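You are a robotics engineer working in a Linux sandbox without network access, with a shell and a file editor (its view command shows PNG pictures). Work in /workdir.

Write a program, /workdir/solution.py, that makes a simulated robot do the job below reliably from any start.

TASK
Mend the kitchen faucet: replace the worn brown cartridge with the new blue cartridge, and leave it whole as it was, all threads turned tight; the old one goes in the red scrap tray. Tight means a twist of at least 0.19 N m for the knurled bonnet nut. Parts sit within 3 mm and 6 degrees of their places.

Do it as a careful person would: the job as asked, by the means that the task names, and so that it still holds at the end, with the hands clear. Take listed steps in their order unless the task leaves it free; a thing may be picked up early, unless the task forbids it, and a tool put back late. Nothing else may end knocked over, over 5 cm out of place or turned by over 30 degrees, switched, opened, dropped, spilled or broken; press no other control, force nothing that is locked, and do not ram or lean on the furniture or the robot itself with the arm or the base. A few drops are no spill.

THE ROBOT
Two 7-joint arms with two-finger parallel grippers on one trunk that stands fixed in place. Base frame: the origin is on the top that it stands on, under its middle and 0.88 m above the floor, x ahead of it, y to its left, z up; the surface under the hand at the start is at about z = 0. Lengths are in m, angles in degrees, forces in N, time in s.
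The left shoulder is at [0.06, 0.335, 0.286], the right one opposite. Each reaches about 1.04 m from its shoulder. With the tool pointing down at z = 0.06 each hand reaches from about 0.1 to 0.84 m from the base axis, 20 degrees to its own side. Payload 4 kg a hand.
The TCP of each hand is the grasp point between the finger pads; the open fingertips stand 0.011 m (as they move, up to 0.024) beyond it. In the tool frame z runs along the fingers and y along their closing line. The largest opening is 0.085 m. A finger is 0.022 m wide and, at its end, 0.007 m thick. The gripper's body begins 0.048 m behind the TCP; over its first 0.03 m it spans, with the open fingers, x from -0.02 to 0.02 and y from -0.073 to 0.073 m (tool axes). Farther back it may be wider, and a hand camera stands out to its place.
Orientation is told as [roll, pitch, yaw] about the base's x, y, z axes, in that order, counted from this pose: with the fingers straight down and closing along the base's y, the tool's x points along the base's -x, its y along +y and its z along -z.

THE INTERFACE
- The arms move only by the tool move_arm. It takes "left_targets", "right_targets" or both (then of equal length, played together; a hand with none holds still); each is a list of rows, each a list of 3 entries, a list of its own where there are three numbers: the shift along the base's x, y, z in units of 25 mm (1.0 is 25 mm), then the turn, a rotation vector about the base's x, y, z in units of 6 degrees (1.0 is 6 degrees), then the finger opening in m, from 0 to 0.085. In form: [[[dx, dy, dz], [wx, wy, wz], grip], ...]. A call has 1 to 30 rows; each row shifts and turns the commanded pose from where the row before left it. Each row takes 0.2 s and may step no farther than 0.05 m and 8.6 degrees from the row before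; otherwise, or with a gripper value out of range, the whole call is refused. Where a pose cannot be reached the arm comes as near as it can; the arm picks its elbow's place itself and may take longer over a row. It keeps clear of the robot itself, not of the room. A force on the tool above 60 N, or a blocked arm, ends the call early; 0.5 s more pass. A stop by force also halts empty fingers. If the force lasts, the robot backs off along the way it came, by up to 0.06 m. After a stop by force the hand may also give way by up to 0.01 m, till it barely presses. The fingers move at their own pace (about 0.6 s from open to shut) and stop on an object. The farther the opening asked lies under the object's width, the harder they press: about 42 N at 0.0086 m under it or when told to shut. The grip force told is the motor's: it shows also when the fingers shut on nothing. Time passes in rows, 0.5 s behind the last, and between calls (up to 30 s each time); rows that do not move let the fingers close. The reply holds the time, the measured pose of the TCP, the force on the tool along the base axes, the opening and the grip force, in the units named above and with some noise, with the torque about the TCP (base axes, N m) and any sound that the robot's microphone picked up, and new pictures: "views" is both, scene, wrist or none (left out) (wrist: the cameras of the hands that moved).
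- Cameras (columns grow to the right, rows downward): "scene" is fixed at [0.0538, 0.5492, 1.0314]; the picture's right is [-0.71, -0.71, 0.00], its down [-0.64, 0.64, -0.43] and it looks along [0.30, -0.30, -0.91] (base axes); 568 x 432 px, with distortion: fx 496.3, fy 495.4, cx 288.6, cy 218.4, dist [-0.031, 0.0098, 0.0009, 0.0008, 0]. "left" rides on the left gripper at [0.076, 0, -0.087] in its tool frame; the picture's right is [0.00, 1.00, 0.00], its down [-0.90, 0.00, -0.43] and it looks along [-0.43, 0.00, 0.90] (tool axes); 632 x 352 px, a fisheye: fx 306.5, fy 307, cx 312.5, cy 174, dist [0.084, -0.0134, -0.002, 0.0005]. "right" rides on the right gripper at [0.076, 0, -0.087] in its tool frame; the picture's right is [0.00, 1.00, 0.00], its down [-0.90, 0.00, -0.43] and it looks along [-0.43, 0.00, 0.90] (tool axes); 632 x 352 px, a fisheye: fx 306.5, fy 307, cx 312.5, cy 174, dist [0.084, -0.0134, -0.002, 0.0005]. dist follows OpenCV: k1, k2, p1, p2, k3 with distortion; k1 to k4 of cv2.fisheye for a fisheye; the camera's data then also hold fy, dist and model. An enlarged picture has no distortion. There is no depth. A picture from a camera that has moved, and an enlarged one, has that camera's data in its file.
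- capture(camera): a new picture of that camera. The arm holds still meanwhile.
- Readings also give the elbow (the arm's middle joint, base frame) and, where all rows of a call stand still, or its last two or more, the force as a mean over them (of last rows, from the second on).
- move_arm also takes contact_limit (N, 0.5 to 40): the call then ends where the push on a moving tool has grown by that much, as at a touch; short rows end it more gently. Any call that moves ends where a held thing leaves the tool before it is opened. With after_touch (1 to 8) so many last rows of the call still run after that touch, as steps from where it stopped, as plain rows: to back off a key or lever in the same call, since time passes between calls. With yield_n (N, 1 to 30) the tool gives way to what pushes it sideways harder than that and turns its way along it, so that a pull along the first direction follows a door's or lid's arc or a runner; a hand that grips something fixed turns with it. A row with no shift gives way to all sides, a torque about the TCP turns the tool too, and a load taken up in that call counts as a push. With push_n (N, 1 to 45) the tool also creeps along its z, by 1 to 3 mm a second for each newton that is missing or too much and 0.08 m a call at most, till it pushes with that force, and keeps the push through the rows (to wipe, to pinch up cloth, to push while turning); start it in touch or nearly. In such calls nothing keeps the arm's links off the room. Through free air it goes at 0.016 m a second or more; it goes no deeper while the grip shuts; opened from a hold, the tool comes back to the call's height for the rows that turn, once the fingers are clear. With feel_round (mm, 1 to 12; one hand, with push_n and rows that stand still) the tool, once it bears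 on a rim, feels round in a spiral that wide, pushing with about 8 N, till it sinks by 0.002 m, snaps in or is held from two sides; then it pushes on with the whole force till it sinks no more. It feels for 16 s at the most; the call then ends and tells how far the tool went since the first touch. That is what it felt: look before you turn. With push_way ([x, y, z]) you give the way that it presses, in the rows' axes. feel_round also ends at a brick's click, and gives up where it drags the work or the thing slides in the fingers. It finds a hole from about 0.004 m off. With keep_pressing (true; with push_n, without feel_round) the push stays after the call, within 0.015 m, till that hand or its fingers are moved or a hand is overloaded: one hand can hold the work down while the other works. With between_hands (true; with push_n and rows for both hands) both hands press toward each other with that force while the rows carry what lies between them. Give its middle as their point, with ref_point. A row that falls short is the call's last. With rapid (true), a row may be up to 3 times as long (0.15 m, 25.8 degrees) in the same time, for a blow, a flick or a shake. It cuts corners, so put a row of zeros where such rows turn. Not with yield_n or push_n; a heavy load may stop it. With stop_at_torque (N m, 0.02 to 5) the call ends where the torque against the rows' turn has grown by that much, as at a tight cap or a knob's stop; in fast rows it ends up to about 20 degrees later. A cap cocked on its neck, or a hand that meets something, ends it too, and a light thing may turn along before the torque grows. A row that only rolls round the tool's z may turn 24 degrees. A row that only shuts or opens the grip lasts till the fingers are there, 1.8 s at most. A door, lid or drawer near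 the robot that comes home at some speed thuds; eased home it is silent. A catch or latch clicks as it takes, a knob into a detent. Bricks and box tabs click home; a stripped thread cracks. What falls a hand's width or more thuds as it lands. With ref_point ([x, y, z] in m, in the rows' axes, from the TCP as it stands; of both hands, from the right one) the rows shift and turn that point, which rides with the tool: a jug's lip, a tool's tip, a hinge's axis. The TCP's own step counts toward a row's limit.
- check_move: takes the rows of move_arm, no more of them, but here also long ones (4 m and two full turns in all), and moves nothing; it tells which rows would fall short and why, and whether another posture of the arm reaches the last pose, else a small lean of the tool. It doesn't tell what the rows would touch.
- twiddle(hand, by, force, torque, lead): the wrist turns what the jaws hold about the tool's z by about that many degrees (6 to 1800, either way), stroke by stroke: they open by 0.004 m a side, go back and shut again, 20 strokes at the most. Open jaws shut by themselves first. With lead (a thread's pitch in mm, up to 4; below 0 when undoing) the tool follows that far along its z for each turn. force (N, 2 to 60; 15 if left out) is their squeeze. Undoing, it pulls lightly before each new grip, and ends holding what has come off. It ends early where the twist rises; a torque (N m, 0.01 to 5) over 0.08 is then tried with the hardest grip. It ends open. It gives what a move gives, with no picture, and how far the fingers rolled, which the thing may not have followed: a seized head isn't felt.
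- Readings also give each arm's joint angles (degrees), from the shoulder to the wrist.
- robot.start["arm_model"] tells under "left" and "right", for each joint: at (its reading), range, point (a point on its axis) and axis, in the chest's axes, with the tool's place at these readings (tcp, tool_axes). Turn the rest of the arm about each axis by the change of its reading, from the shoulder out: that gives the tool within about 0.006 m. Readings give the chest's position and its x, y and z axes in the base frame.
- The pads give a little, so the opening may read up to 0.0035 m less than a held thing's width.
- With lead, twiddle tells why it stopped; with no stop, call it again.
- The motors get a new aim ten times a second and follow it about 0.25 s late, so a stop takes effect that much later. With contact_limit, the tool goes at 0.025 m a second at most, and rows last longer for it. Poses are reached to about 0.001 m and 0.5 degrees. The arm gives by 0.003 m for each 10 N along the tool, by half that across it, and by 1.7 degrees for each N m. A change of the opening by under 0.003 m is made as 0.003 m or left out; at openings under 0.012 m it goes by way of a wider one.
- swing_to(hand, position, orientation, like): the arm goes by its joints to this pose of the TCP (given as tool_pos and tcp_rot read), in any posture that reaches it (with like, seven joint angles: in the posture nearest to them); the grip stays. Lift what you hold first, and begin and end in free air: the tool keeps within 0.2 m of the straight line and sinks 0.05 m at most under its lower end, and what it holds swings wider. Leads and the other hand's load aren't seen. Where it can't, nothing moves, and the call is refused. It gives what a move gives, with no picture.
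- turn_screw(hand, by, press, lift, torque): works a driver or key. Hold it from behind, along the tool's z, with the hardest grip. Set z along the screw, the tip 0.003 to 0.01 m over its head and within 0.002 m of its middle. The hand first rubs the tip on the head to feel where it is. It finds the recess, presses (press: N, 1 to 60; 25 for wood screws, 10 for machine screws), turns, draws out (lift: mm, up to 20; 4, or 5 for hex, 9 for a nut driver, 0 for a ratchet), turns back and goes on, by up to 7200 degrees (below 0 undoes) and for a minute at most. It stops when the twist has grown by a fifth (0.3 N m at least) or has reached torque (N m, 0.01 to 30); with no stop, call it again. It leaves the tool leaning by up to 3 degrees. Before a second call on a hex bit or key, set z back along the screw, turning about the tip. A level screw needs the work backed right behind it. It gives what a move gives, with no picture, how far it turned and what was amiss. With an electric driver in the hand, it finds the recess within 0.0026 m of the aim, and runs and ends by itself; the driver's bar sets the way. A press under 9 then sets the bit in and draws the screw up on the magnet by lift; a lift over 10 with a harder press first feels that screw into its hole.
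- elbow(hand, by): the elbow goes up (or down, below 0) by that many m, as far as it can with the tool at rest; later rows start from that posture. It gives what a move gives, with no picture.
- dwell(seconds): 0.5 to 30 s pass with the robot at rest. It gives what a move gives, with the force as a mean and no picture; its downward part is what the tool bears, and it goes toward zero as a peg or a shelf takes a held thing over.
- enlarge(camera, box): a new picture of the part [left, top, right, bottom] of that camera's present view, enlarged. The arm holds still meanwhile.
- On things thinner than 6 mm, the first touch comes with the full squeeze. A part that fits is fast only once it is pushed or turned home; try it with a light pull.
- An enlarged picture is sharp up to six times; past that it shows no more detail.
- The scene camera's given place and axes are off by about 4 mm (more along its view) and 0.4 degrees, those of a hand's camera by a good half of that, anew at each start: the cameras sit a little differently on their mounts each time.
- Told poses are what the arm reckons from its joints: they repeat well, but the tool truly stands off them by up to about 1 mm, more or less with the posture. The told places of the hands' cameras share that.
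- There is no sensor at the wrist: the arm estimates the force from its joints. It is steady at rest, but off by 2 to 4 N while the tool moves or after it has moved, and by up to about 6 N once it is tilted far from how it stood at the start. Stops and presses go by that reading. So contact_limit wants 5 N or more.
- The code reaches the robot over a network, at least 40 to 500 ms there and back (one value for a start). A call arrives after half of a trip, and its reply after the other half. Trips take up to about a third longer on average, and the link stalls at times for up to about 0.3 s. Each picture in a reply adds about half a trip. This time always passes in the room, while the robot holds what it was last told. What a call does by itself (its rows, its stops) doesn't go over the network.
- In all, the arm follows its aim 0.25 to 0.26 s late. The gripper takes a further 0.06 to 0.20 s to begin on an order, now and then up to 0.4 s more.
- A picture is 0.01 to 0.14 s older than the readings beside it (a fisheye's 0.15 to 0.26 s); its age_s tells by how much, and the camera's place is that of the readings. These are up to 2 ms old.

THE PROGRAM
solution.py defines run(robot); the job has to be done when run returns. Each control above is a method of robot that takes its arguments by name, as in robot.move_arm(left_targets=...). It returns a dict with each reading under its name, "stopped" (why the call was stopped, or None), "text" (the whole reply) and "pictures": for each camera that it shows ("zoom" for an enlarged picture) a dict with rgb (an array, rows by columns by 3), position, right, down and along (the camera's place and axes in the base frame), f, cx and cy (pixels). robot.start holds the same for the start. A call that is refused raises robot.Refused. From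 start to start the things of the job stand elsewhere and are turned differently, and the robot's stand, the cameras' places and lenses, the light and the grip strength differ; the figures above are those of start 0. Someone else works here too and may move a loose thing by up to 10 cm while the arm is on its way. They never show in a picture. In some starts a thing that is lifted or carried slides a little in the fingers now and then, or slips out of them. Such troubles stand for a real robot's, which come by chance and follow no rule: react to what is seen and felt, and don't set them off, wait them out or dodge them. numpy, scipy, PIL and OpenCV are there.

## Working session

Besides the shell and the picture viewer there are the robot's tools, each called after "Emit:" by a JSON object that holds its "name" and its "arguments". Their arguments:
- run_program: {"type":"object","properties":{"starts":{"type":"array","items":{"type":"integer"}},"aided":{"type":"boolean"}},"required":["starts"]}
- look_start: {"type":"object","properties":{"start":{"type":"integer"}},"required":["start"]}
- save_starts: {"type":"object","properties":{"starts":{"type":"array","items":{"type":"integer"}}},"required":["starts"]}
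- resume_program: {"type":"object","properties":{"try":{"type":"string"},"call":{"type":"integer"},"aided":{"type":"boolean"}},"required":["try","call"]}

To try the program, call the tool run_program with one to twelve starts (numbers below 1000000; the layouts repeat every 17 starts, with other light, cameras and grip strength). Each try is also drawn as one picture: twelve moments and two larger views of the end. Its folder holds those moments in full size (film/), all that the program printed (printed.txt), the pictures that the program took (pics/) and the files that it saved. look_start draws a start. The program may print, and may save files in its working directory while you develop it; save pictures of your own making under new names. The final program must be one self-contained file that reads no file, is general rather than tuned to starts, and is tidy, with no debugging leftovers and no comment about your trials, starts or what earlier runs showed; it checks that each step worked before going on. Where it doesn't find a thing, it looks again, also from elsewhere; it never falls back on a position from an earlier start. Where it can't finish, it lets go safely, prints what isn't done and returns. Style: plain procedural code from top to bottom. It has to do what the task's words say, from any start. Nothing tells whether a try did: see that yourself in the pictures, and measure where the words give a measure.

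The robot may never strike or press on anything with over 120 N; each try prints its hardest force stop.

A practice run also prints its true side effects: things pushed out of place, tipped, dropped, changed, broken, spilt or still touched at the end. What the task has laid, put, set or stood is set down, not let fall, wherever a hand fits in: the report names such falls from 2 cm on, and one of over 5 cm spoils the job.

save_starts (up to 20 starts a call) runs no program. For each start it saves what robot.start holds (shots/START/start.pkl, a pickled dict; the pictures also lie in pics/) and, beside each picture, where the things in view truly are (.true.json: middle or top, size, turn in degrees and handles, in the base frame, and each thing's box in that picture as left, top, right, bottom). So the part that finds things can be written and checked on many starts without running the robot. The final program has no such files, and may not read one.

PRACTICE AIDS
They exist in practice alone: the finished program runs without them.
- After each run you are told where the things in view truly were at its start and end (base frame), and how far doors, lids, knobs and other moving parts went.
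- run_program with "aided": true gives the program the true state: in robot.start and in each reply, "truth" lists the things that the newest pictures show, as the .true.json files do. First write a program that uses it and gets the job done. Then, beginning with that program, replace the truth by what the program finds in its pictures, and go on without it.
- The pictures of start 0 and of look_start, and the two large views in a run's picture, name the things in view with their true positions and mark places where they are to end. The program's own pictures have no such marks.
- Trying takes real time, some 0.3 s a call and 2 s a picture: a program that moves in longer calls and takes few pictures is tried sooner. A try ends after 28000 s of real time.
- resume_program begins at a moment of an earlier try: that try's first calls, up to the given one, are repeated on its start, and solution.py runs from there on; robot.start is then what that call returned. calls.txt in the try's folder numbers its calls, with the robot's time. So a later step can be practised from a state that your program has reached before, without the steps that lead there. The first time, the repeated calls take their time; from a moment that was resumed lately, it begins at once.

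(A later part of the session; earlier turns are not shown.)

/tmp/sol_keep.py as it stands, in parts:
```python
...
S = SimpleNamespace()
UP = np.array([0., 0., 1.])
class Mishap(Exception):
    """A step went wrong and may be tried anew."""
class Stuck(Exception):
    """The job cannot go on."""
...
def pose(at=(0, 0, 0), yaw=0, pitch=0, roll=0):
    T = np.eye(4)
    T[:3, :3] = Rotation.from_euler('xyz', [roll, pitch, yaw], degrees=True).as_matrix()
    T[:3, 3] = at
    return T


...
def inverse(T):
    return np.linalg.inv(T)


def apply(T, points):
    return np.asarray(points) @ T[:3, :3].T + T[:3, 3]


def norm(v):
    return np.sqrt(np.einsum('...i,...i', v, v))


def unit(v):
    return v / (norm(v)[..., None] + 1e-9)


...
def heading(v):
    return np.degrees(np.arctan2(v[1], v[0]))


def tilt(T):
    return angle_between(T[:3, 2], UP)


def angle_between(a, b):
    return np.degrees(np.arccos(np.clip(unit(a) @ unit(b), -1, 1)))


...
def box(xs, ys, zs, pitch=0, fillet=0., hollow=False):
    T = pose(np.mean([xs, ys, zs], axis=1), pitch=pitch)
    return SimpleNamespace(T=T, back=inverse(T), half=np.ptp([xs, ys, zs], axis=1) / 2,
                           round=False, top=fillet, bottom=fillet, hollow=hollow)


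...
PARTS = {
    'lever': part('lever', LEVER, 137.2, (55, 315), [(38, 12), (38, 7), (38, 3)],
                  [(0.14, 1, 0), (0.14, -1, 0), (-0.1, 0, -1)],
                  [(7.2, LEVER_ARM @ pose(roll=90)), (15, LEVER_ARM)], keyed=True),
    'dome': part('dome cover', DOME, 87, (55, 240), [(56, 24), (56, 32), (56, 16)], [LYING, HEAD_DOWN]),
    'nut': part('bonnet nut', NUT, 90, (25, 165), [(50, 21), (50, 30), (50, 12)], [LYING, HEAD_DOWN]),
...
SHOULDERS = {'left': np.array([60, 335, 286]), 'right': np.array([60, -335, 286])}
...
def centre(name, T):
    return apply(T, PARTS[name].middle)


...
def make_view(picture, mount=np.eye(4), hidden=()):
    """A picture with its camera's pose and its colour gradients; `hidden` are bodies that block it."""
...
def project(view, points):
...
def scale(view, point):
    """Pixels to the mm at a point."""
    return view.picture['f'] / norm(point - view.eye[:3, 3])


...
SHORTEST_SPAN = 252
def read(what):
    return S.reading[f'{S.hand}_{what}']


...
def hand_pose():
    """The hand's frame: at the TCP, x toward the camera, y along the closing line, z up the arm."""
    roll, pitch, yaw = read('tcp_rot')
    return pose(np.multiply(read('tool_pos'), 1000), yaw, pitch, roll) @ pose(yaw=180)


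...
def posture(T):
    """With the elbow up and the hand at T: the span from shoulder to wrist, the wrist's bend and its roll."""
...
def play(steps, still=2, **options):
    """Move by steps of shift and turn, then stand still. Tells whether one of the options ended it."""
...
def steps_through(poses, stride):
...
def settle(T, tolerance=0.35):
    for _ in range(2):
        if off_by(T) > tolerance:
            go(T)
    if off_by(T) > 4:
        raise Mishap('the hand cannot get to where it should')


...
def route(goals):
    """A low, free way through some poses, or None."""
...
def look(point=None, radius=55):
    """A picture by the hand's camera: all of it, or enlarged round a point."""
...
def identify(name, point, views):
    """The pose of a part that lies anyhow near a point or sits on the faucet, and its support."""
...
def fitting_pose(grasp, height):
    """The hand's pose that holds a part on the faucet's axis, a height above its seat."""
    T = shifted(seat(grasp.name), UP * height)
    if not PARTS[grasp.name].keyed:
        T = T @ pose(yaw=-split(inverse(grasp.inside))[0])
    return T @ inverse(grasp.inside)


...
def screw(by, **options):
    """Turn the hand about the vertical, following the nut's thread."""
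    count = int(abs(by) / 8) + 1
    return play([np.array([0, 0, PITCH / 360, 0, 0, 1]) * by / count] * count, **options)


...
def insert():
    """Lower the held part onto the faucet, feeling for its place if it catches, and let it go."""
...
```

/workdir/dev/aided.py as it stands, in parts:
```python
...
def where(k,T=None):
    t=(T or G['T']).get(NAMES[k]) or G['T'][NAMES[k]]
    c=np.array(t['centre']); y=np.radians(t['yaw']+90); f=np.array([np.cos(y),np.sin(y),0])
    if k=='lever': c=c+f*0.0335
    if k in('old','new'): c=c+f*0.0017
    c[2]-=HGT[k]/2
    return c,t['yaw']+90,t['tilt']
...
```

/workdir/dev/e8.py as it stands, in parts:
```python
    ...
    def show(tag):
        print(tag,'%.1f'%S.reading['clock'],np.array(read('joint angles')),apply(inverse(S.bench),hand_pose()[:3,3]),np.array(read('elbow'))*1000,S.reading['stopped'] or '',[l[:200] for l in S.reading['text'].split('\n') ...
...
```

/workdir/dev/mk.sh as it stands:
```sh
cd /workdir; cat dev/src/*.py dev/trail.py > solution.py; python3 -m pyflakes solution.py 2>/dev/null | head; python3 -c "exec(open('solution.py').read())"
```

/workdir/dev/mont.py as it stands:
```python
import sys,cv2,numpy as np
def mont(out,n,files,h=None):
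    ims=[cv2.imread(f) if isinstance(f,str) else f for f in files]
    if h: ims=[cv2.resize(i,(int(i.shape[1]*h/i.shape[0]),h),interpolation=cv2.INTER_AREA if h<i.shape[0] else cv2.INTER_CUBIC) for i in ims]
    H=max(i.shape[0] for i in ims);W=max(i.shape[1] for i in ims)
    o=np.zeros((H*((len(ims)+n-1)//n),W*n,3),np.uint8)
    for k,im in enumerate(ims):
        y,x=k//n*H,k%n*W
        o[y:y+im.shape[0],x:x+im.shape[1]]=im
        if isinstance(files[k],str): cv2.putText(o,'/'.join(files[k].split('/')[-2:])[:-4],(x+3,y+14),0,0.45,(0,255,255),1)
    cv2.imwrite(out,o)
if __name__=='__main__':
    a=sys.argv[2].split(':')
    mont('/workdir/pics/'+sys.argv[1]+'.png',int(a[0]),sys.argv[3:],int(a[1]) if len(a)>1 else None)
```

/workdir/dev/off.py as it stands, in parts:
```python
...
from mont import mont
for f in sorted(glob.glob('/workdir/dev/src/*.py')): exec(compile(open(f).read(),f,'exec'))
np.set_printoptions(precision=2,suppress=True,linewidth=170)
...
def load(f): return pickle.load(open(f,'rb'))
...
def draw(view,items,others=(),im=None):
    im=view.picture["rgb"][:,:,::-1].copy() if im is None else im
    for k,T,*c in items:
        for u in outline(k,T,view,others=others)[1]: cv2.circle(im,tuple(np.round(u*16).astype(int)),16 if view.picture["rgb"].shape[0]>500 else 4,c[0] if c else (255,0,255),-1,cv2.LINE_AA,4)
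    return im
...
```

View /workdir/runs/015_start7/film.png

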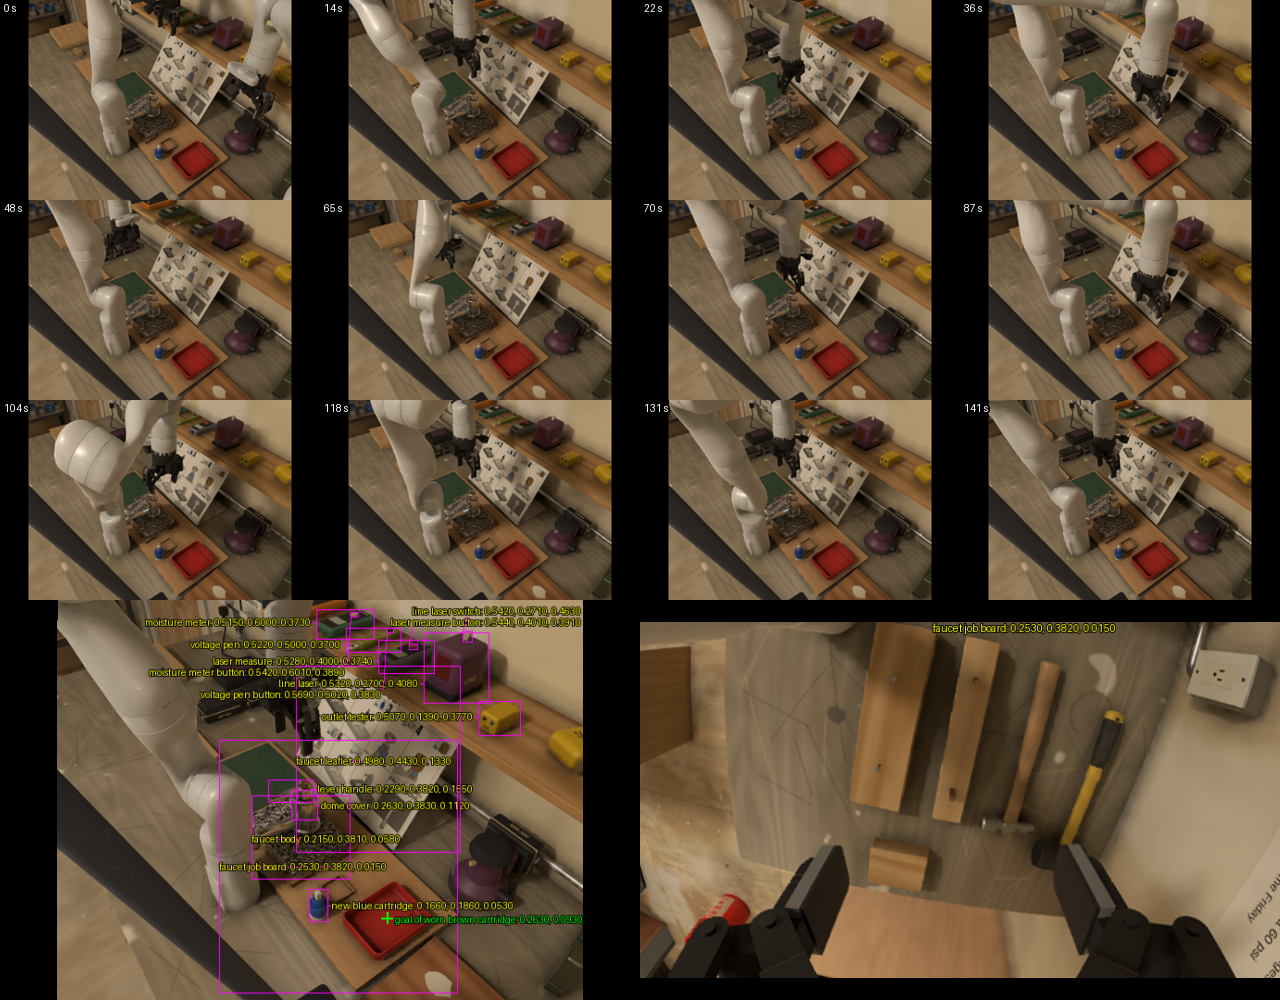

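```bash
cd /workdir && grep -n -E "persist|!!|feel_round|twist|fit (nut|new)|go->" runs/013_start5/log.txt | sed -E 's/ +/ /g' | awk '/put_on new/{p=1} p' | head -44 | cut -c1-330
```

```text
139: 167 342.1 persist put_on new
143: 170 346.9 fit new 0.81 [ 26.7 -150.4 17.9] y-72.5 t0.2 err [ 0.3 -0.4 2.9] y-0.2 n1 v1
144: 172 351.3 go-> False [ 30.3 -152.9 83.1] y-27.5 t15.0 aim [ 30.7 -152.3 83.8] y-27.5 t15.1 F [-0.5, -0.3, 0.6] held 
145: 173 351.3 fit new 0.78 [ 26.9 -150.3 17.9] y-72.3 t0.3 err [ 0.5 -0.2 2.9] y0.0 n1 v1
147: 176 354.9 fit new 0.79 [ 26.1 -151.3 34.9] y-72.5 t0.6 err [ 0.9 -0.5 2.9] y-0.2 n1 v1
148: 176 354.9 fit new 0.79 [ 25.9 -151.3 34.6] y-72.5 t0.5 err [ 0.8 -0.5 2.6] y-0.2 n3 v1
152: 178 358.7 fit new 0.79 [ 55.2 -165.2 38.5] y-104.9 t0.3 err [ 0.3 -1.4 2.5] y0.4 n1 v1
153: 178 358.7 fit new 0.79 [ 55.1 -165.1 38. ] y-104.9 t0.6 err [ 0.2 -1.2 2. ] y0.4 n3 v1
155: 180 362.2 go-> True [ 57.5 -169. 86.6] y-59.9 t15.0 aim [ 57.3 -168.6 79.2] y-60.1 t14.8 F [-0.8, 0.0, -0.4] held [ 54.9 -165.4 17.4] y-104.8 t0.2
157: 183 365.4 fit new 0.82 [ 54.9 -164.9 17. ] y-105.0 t0.1 err [ 0.2 -0.1 2. ] y0.3 n1 v1
161: 186 369.1 fit new 0.83 [ 54.7 -164.9 17.6] y-105.2 t0.1 err [-0. -0.1 2.6] y0.2 n1 v1
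162: 188 373.5 go-> False [ 54.9 -164.9 83.8] y-60.4 t0.4 aim [ 54.8 -165. 84.1] y-60.2 t0.1 F [-0.9, 0.3, -0.5] held 
163: 189 373.5 fit new 0.82 [ 54.9 -164.9 18. ] y-105.2 t0.2 err [ 0.2 -0.1 3. ] y0.1 n1 v1
165: 192 376.8 fit new 0.80 [ 54.8 -164.3 38.1] y-105.1 t0.3 err [-0.2 -0.5 3.1] y0.3 n1 v1
166: 192 376.8 fit new 0.80 [ 54.7 -164.2 37.5] y-105.1 t0.1 err [-0.3 -0.3 2.5] y0.3 n3 v1
170: 194 382.2 fit new 0.81 [ -0.2 -0.8 115.9] y0.1 t0.2 err [0.5 0.1 2.9] y0.4 n1 v1
171: 194 382.2 fit new 0.81 [ -0.2 -0.8 115.9] y0.1 t0.2 err [0.5 0.1 2.9] y0.4 n3 v1
173: 198 388.2 go-> True [ 0.5 -0.2 149.5] y44.8 t0.3 aim [ -0.3 -0.1 140. ] y44.9 t0.2 F [-1.4, 0.0, 0.6] held [ 0.6 -0.5 83.5] y-0.0 t0.3
174: 199 396.2 play {'push_n': 10, 'feel_round': 3} True [ -2.3 -0. 150. ] y45.6 t1.4 F [-0.2, 1.2, 0.7] M [-0.26, -0.02, 0.04] ['the left tool went since the first touch: [-0.0026, -0.0004, 0.0005]', 'stopped in row 2 (left hand): it sank and bears again, or is held from two sides; the commanded pose is now the measured one']
175: 201 398.0 fit new 0.81 [ -0.3 0.8 114.8] y0.8 t1.6 err [1.1 0.4 2.8] y0.2 n1 v1
176: 201 398.0 fit new 0.81 [ -0.4 0.7 114.2] y0.8 t1.8 err [1. 0.3 2.2] y0.2 n3 v1
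178: 205 403.8 go-> True [ -0.2 -0.1 153.2] y47.4 t0.4 aim [ -0. -0.4 141.7] y47.8 t0.2 F [-0.4, 1.9, -3.8] held [-0.3 0.5 85.5] y2.6 t0.2
179: 206 411.0 play {'push_n': 10, 'feel_round': 3} True [ -1. 1.8 149.8] y47.0 t1.4 F [-0.8, 0.8, -0.3] M [-0.29, -0.2, 0.01] ['the left tool went since the first touch: [-0.0011, 0.0015, -0.0032]', 'stopped in row 2 (left hand): it sank and bears again, or is held from two sides; the commanded pose is now the measured one']
182: 210 417.6 fit new 0.79 [-0.1 -0.1 82.2] y1.8 t1.3 err [ 0.1 -1.3 3.2] y0.2 n1 v1
186: 213 421.1 fit new 0.79 [ 0.1 0.1 82.1] y2.2 t1.3 err [ 0.2 -1.1 3.1] y0.6 n1 v1
187: 215 425.5 go-> False [ 0.3 0.7 148.2] y32.2 t0.9 aim [ -0.5 1.4 148.6] y32.2 t1.3 F [-0.4, 1.2, -0.1] held 
188: 216 425.5 fit new 0.82 [-0.2 0.2 82.1] y2.4 t1.2 err [-0. -1. 3.1] y0.8 n1 v1
190: 219 429.1 fit new 0.83 [ -0.3 0.1 101.7] y2.0 t0.5 err [ 0.1 -0.1 2.7] y0.4 n1 v1
191: 219 429.1 fit new 0.83 [ -0.4 0.1 101.7] y2.0 t0.5 err [ 0.1 -0.1 2.7] y0.3 n3 v1
195: 221 431.9 fit new 0.84 [ -0. -0.3 115.9] y0.4 t0.4 err [-0.6 -0.2 2.9] y0.7 n1 v1
196: 221 431.9 fit new 0.84 [ -0. -0.3 115.9] y0.4 t0.4 err [-0.6 -0.2 2.9] y0.7 n3 v1
198: 225 438.1 go-> True [ 0.5 1. 147.7] y29.9 t0.7 aim [ 0.2 0.5 140.4] y30.0 t0.7 F [-1.4, 0.3, 0.9] held [ 0.4 0.6 81.3] y-0.0 t0.1
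201: 229 444.1 fit new 0.78 [ 0.1 0.1 81.8] y-0.1 t0.2 err [-0.7 -0.7 2.8] y0.3 n1 v1
202: 229 444.1 persist put_on ring
207: 234 454.2 go-> False [-49.8 165.8 44.4] y-0.1 t0.1 aim [-49.8 165.1 44.3] y-0.1 t0.1 F [-0.8, -0.6, -0.7] held 
218: 244 468.8 go-> True [ 0.7 0.5 146.2] y0.4 t0.5 aim [ 0.5 0.1 138.9] y0.0 t0.6 F [0.4, 1.3, 1.3] held [ 0.2 0.5 121.3] y0.8 t0.2
222: 248 475.3 persist put_on nut
226: 251 480.6 fit nut 0.87 [ 24.8 165.2 19.7] y0.1 t0.3 err [ 0.1 -0.5 2.7] y0.0 n1 v1
227: 253 484.8 go-> False [ 25.5 165.3 54.1] y-0.2 t0.6 aim [ 25. 165.2 54. ] y0.1 t0.3 F [-2.2, -0.2, -0.8] held 
228: 254 484.8 fit nut 0.86 [ 25.1 165.2 19.8] y0.1 t0.3 err [ 0.3 -0.4 2.8] y0.0 n1 v1
230: 257 488.8 fit nut 0.86 [ 25.3 165.1 39.8] y0.1 t0.4 err [ 0.5 -0.6 2.8] y0.0 n1 v1
231: 257 488.8 fit nut 0.86 [ 25.2 165.1 39.7] y0.1 t0.4 err [ 0.4 -0.6 2.7] y0.0 n3 v1
235: 259 493.4 fit nut 0.90 [ -0.6 -0.2 169.7] y-0.4 t0.3 err [ 0.6 -0.1 2.7] y0.0 n1 v1
236: 259 493.4 fit nut 0.90 [ -0.6 -0.2 169.7] y-0.4 t0.3 err [ 0.5 -0.1 2.7] y0.0 n3 v1
```

```bash
cd /workdir && ls runs/013_start9; grep -n -E "persist|!!|inspect|identified|fit dome|survey" runs/013_start9/log.txt | sed -E 's/ +/ /g' | head -30 | cut -c1-200; cat > dev/show.py <<'EOF'
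exec(open('/workdir/dev/off.py').read())
def restore(f):
    d=load(f); S.__dict__.update(d['state']); vs=[]
    for v in d.get('views',[]):
        w=make_view(v['picture'],hidden=v['hidden']); w.eye=v['eye']; vs.append(w)
    return d,vs
if __name__=='__main__':
    ims=[]
    for f in sys.argv[1:]:
        d,vs=restore(f)
        for v in vs: ims.append(draw(v,[(d['name'],d['found'])]) if 'found' in d else v.picture['rgb'][:,:,::-1])
    h=360; ims=[cv2.resize(i,(int(i.shape[1]*h/i.shape[0]),h),interpolation=cv2.INTER_AREA) for i in ims]
    w=max(i.shape[1] for i in ims); ims=[np.pad(i,((0,0),(0,w-i.shape[1]),(0,0))) for i in ims]
    c=3 if w<450 else 2
    while len(ims)%c: ims.append(0*ims[0])
    cv2.imwrite('/workdir/pics/show.png',np.vstack([np.hstack(ims[i:i+c]) for i in range(0,len(ims),c)]))
EOF
python3 dev/show.py runs/013_start9/d*_ident_dome.pkl
```

```text
calls.txt
d001_survey.pkl
d002_ident_new.pkl
d003_low_dome.pkl
d004_survey.pkl
d005_ident_dome.pkl
d006_ident_dome.pkl
d007_ident_dome.pkl
d008_noplan.pkl
film.png
log.txt
printed.txt
solution.py
17: 23 56.9 survey
23: 44 96.8 dump 1 survey
25: 45 98.1 inspect new [ 26. -192. 30.]
31: 51 114.0 identified new 0.60 [ 26.1 -191.2 10.3] y49.8 t0.1 11s
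33: 51 114.0 persist take_off lever
53: 67 154.1 persist take_off dome
57: 70 161.2 fit dome 0.49 [ 1.6 0.1 86.4] y0.0 t0.2 err [ 1.2 -0.1 -1.1] y0.0 n1 v1
59: 70 161.2 !! Mishap the dome cover is not where it was | hand [ -0.8 0.7 177.5] y-0.0 t0.1 w73.9 None
60: 71 162.7 survey
66: 88 196.9 dump 4 survey
67: 88 196.9 inspect dome [ 86. 308. 32.]
71: 94 215.6 fit dome 0.39 [110.7 308.9 46.6] y179.9 t89.1 err [110.4 308.7 -40.9] y0.0 n5 v3
72: 94 215.6 fit dome 0.44 [110.6 309.8 43.8] y180.0 t89.2 err [110.3 309.6 -43.7] y0.0 n1 v3
73: 94 215.6 identified dome 0.44 [110.6 309.8 43.8] y180.0 t89.2 3s
75: 94 215.6 inspect dome [ -26. -356. 30.]
79: 101 237.4 fit dome 0.38 [ -33.6 -344.8 54.2] y89.8 t87.4 err [ -34. -345. -33.3] y0.0 n5 v3
80: 101 237.4 fit dome 0.32 [ -34.5 -343.4 52.3] y89.0 t84.3 err [ -34.9 -343.6 -35.2] y0.0 n1 v3
81: 101 237.4 identified dome 0.32 [ -34.5 -343.4 52.3] y89.0 t84.3 3s
83: 101 237.4 inspect dome [118. 548. 15.]
87: 108 255.8 fit dome 0.72 [ 97.8 550.5 30.4] y87.1 t85.6 err [ 97.5 550.3 -57.1] y0.0 n5 v3
88: 108 255.8 fit dome 0.72 [ 98.3 550.4 31.3] y87.1 t85.6 err [ 97.9 550.2 -56.2] y0.0 n1 v3
89: 108 255.8 identified dome 0.72 [ 98.3 550.4 31.3] y87.1 t85.6 3s
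93: 108 255.8 !! Stuck the dome cover lies where the hand cannot take it | hand [ 94.7 506.8 220.1] y60.0 t29.8 w85.1 None
```

View /workdir/pics/show.png

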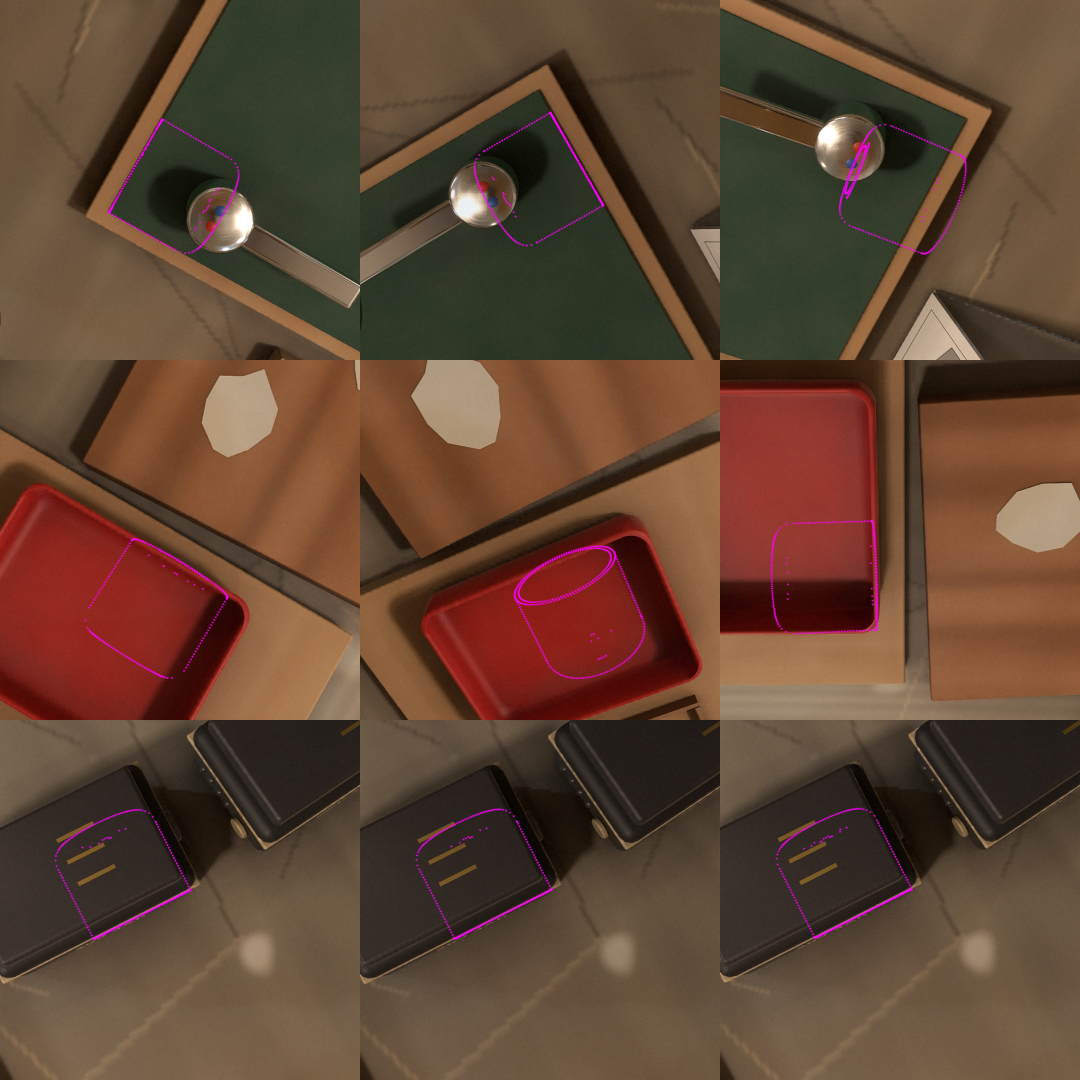

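```bash
cd /workdir && cat > dev/ed.py <<'EOF'
import glob
def sub(old,new,count=1):
    hits=[f for f in sorted(glob.glob('/workdir/dev/src/*.py'))+['/workdir/dev/trail.py'] if old in open(f).read()]
    assert len(hits)==1,(hits,old)
    s=open(hits[0]).read(); assert s.count(old)==count,(s.count(old),old)
    open(hits[0],'w').write(s.replace(old,new))
EOF
cp -r dev/src /tmp/src_013; python3 - <<'EOF'
import sys; sys.path.insert(0,'/workdir/dev')
from ed import sub
sub("""        raise Stuck('the faucet cannot be made out')
""","""        raise Stuck('the faucet cannot be made out')
    # Upright views cannot tell the camera's height on the hand from the lever's, which is known.
    S.mount = inverse(S.camera) @ pose(UP * (PARTS['lever'].seat - lever[2, 3])) @ S.camera @ S.mount
""")
sub("box((-400, 10), (-900, 900), (0, 900))","box((-400, -60), (-900, 900), (0, 900))")
sub("""    pixels = project(view, points)
    return points, pixels, unit(""","""    cells = np.round(project(view, points) / (0.8 * step * scale(view, T[:3, 3])))
    keep = np.unique(cells, axis=0, return_index=True)[1]
    points, tangents = points[keep], tangents[keep]
    pixels = project(view, points)
    return points, pixels, unit(""")
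sub('''def posture(T):
    """With the elbow up and the hand at T: the span from shoulder to wrist, the wrist's bend and its roll."""
    out = apply(T, UP * WRIST) - SHOULDERS[S.hand]
    span, way = norm(out), unit(out)
    along = (UPPER_ARM ** 2 - FOREARM ** 2 + span ** 2) / (2 * span)
    elbow = way * along + unit(UP - way * way[2]) * np.sqrt(max(UPPER_ARM ** 2 - along ** 2, 0))
    forearm, ahead = unit(out - elbow), unit(out * [1, 1, 0])
    steadied = forearm + ahead * max(0.35 - forearm @ ahead, 0)
    return span, angle_between(forearm, -T[:3, 2]), -heading(steadied @ T[:3, :3])


def reachable(T):
    span, bend, roll = posture(T)
    return SHORTEST_SPAN < span < 715 and bend < 110 and abs(roll) < 145
''','''def posture(T):
    """How the arm stands with its elbow up and the hand at T; `span` is from the shoulder to the wrist."""
    out = apply(T, UP * WRIST) - SHOULDERS[S.hand]
    span, way = norm(out), unit(out)
    along = (UPPER_ARM ** 2 - FOREARM ** 2 + span ** 2) / (2 * span)
    elbow = way * along + unit(UP - way * way[2]) * np.sqrt(max(UPPER_ARM ** 2 - along ** 2, 0))
    forearm, ahead = unit(out - elbow), unit(out * [1, 1, 0])
    steadied = forearm + ahead * max(0.35 - forearm @ ahead, 0)
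    return SimpleNamespace(span=span, elbow=SHOULDERS[S.hand] + elbow, bearing=heading(out),
                           lean=heading([elbow[2], elbow @ ahead]), bend=angle_between(forearm, -T[:3, 2]),
                           roll=-heading(steadied @ T[:3, :3]))


def reachable(T):
    arm = posture(T)
    return SHORTEST_SPAN < arm.span < 715 and arm.bend < 110 and abs(arm.roll) < 145
''')
sub("rolls = [posture(T)[2] for T in line]","rolls = [posture(T).roll for T in line]")
sub("SHORTEST_SPAN - posture(raised)[0])","SHORTEST_SPAN - posture(raised).span)")
sub("posture(one[0])[2]","posture(one[0]).roll")
sub("posture(fitting_pose(grasp, 0))[2]","posture(fitting_pose(grasp, 0)).roll")
sub("posture(hand_pose())[2]","posture(hand_pose()).roll")
sub("posture(goal)[2]","posture(goal).roll")
sub("""read('joint angles')[6] * (-1 if S.hand == 'left' else 1)""","""read('joint angles')[6] * SENSE[S.hand]""")
sub("""UPPER_ARM, FOREARM, WRIST =""","""SENSE = {'left': -1, 'right': 1}
UPPER_ARM, FOREARM, WRIST =""")
sub('''def travel(goal, tolerance=2):
    way = route([goal]) or route([S.bench @ pose((-20, 0, 280)), goal])
    if way is None:
        raise Mishap('there is no free way for the hand')
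    play(steps_through(way, 30))
    settle(goal, tolerance)
''','''def follow_route(goal):
    way = route([goal]) or route([S.bench @ OVERHEAD, goal])
    if way is None:
        raise Mishap('there is no free way for the hand')
    play(steps_through(way, 30))


def unwind():
    """Go high above the faucet, and there take the twist out of the upper arm."""
    follow_route(S.bench @ OVERHEAD)
    arm, sense = posture(hand_pose()), SENSE[S.hand]
    like = [sense * arm.bearing, arm.lean, 0, read('joint angles')[3], 0, arm.bend, sense * arm.roll]
    try:
        S.reading = S.robot.swing_to(hand=S.hand, position=read('tool_pos'), orientation=read('tcp_rot'),
                                     like=np.array(like).tolist())
    except S.robot.Refused as refusal:
        print(f'The arm keeps its posture: {refusal}')


def raise_elbow():
    if 1000 * read('elbow')[2] < posture(hand_pose()).elbow[2] - 20:
        S.reading = S.robot.elbow(hand=S.hand, by=0.3)


def travel(goal, tolerance=2):
    if abs(read('joint angles')[2]) > 75:
        unwind()
    follow_route(goal)
    raise_elbow()
    settle(goal, tolerance)
''')
sub("SHORTEST_SPAN = 252\n","SHORTEST_SPAN = 252\nOVERHEAD = pose((-20, 0, 300))\n")
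sub("""    travel(S.bench @ pose((-30, 0, 310), 0, -10))
    S.bench = spot_bench""","""    unwind()
    travel(S.bench @ pose((-30, 0, 310), 0, -10))
    S.bench = spot_bench""")
sub("""25), still=0)
    settle(goal, 0.7)""","""25), still=0)
    raise_elbow()
    settle(goal, 0.7)""")
sub("screw(-4, still=0)","screw(-1.5, still=0)")
sub("""    chosen = sights[:1]
    while 0 < len(chosen) < 3:
        chosen.append(max(sights, key=lambda one: min(angle_between(one[1], other[1]) for other in chosen)))
""","""    if len(sights) < 3:
        return []
    chosen = sights[:1]
    while len(chosen) < 3:
        chosen.append(max(sights, key=lambda one: min(angle_between(one[1], other[1]) for other in chosen)))
""")
sub("""    S.where[name] = None
    view = look(centre(name, T))""","""    S.where[name], S.hints[name] = None, centre(name, T)
    view = look(centre(name, T))""")
sub("'withdraw','put_away')","'withdraw','put_away','unwind')")
EOF
cat > dev/t12.py <<'EOF'
__name__='x'; exec(open('/workdir/dev/show.py').read())
for f in sys.argv[1:]:
    d,vs=restore(f); t=time.time()
    if 'point' in d: T,m=identify(d['name'],d['point'],vs); print(f[-34:],'was %.2f now %.2f'%(d['mark'],m),(inverse(S.bench)@T)[:3,3],'t%.0f %.0fs'%(tilt(T),time.time()-t))
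EOF
python3 dev/t12.py runs/013_start9/d*ident*.pkl runs/013_start3/d*ident*.pkl; sh dev/mk.sh; nproc
```

```text
runs/013_start9/d002_ident_new.pkl was 0.60 now 0.62 [  26.09 -191.24   10.3 ] t0 7s
uns/013_start9/d005_ident_dome.pkl was 0.44 now 0.34 [110.42 309.64  44.31] t90 2s
uns/013_start9/d006_ident_dome.pkl was 0.32 now 0.30 [ -33.68 -343.53   53.01] t85 2s
uns/013_start9/d007_ident_dome.pkl was 0.72 now 0.50 [101.36 600.01  28.49] t95 2s
runs/013_start3/d002_ident_new.pkl was 0.77 now 0.76 [ 86.3  -73.97  14.99] t0 7s
2
```

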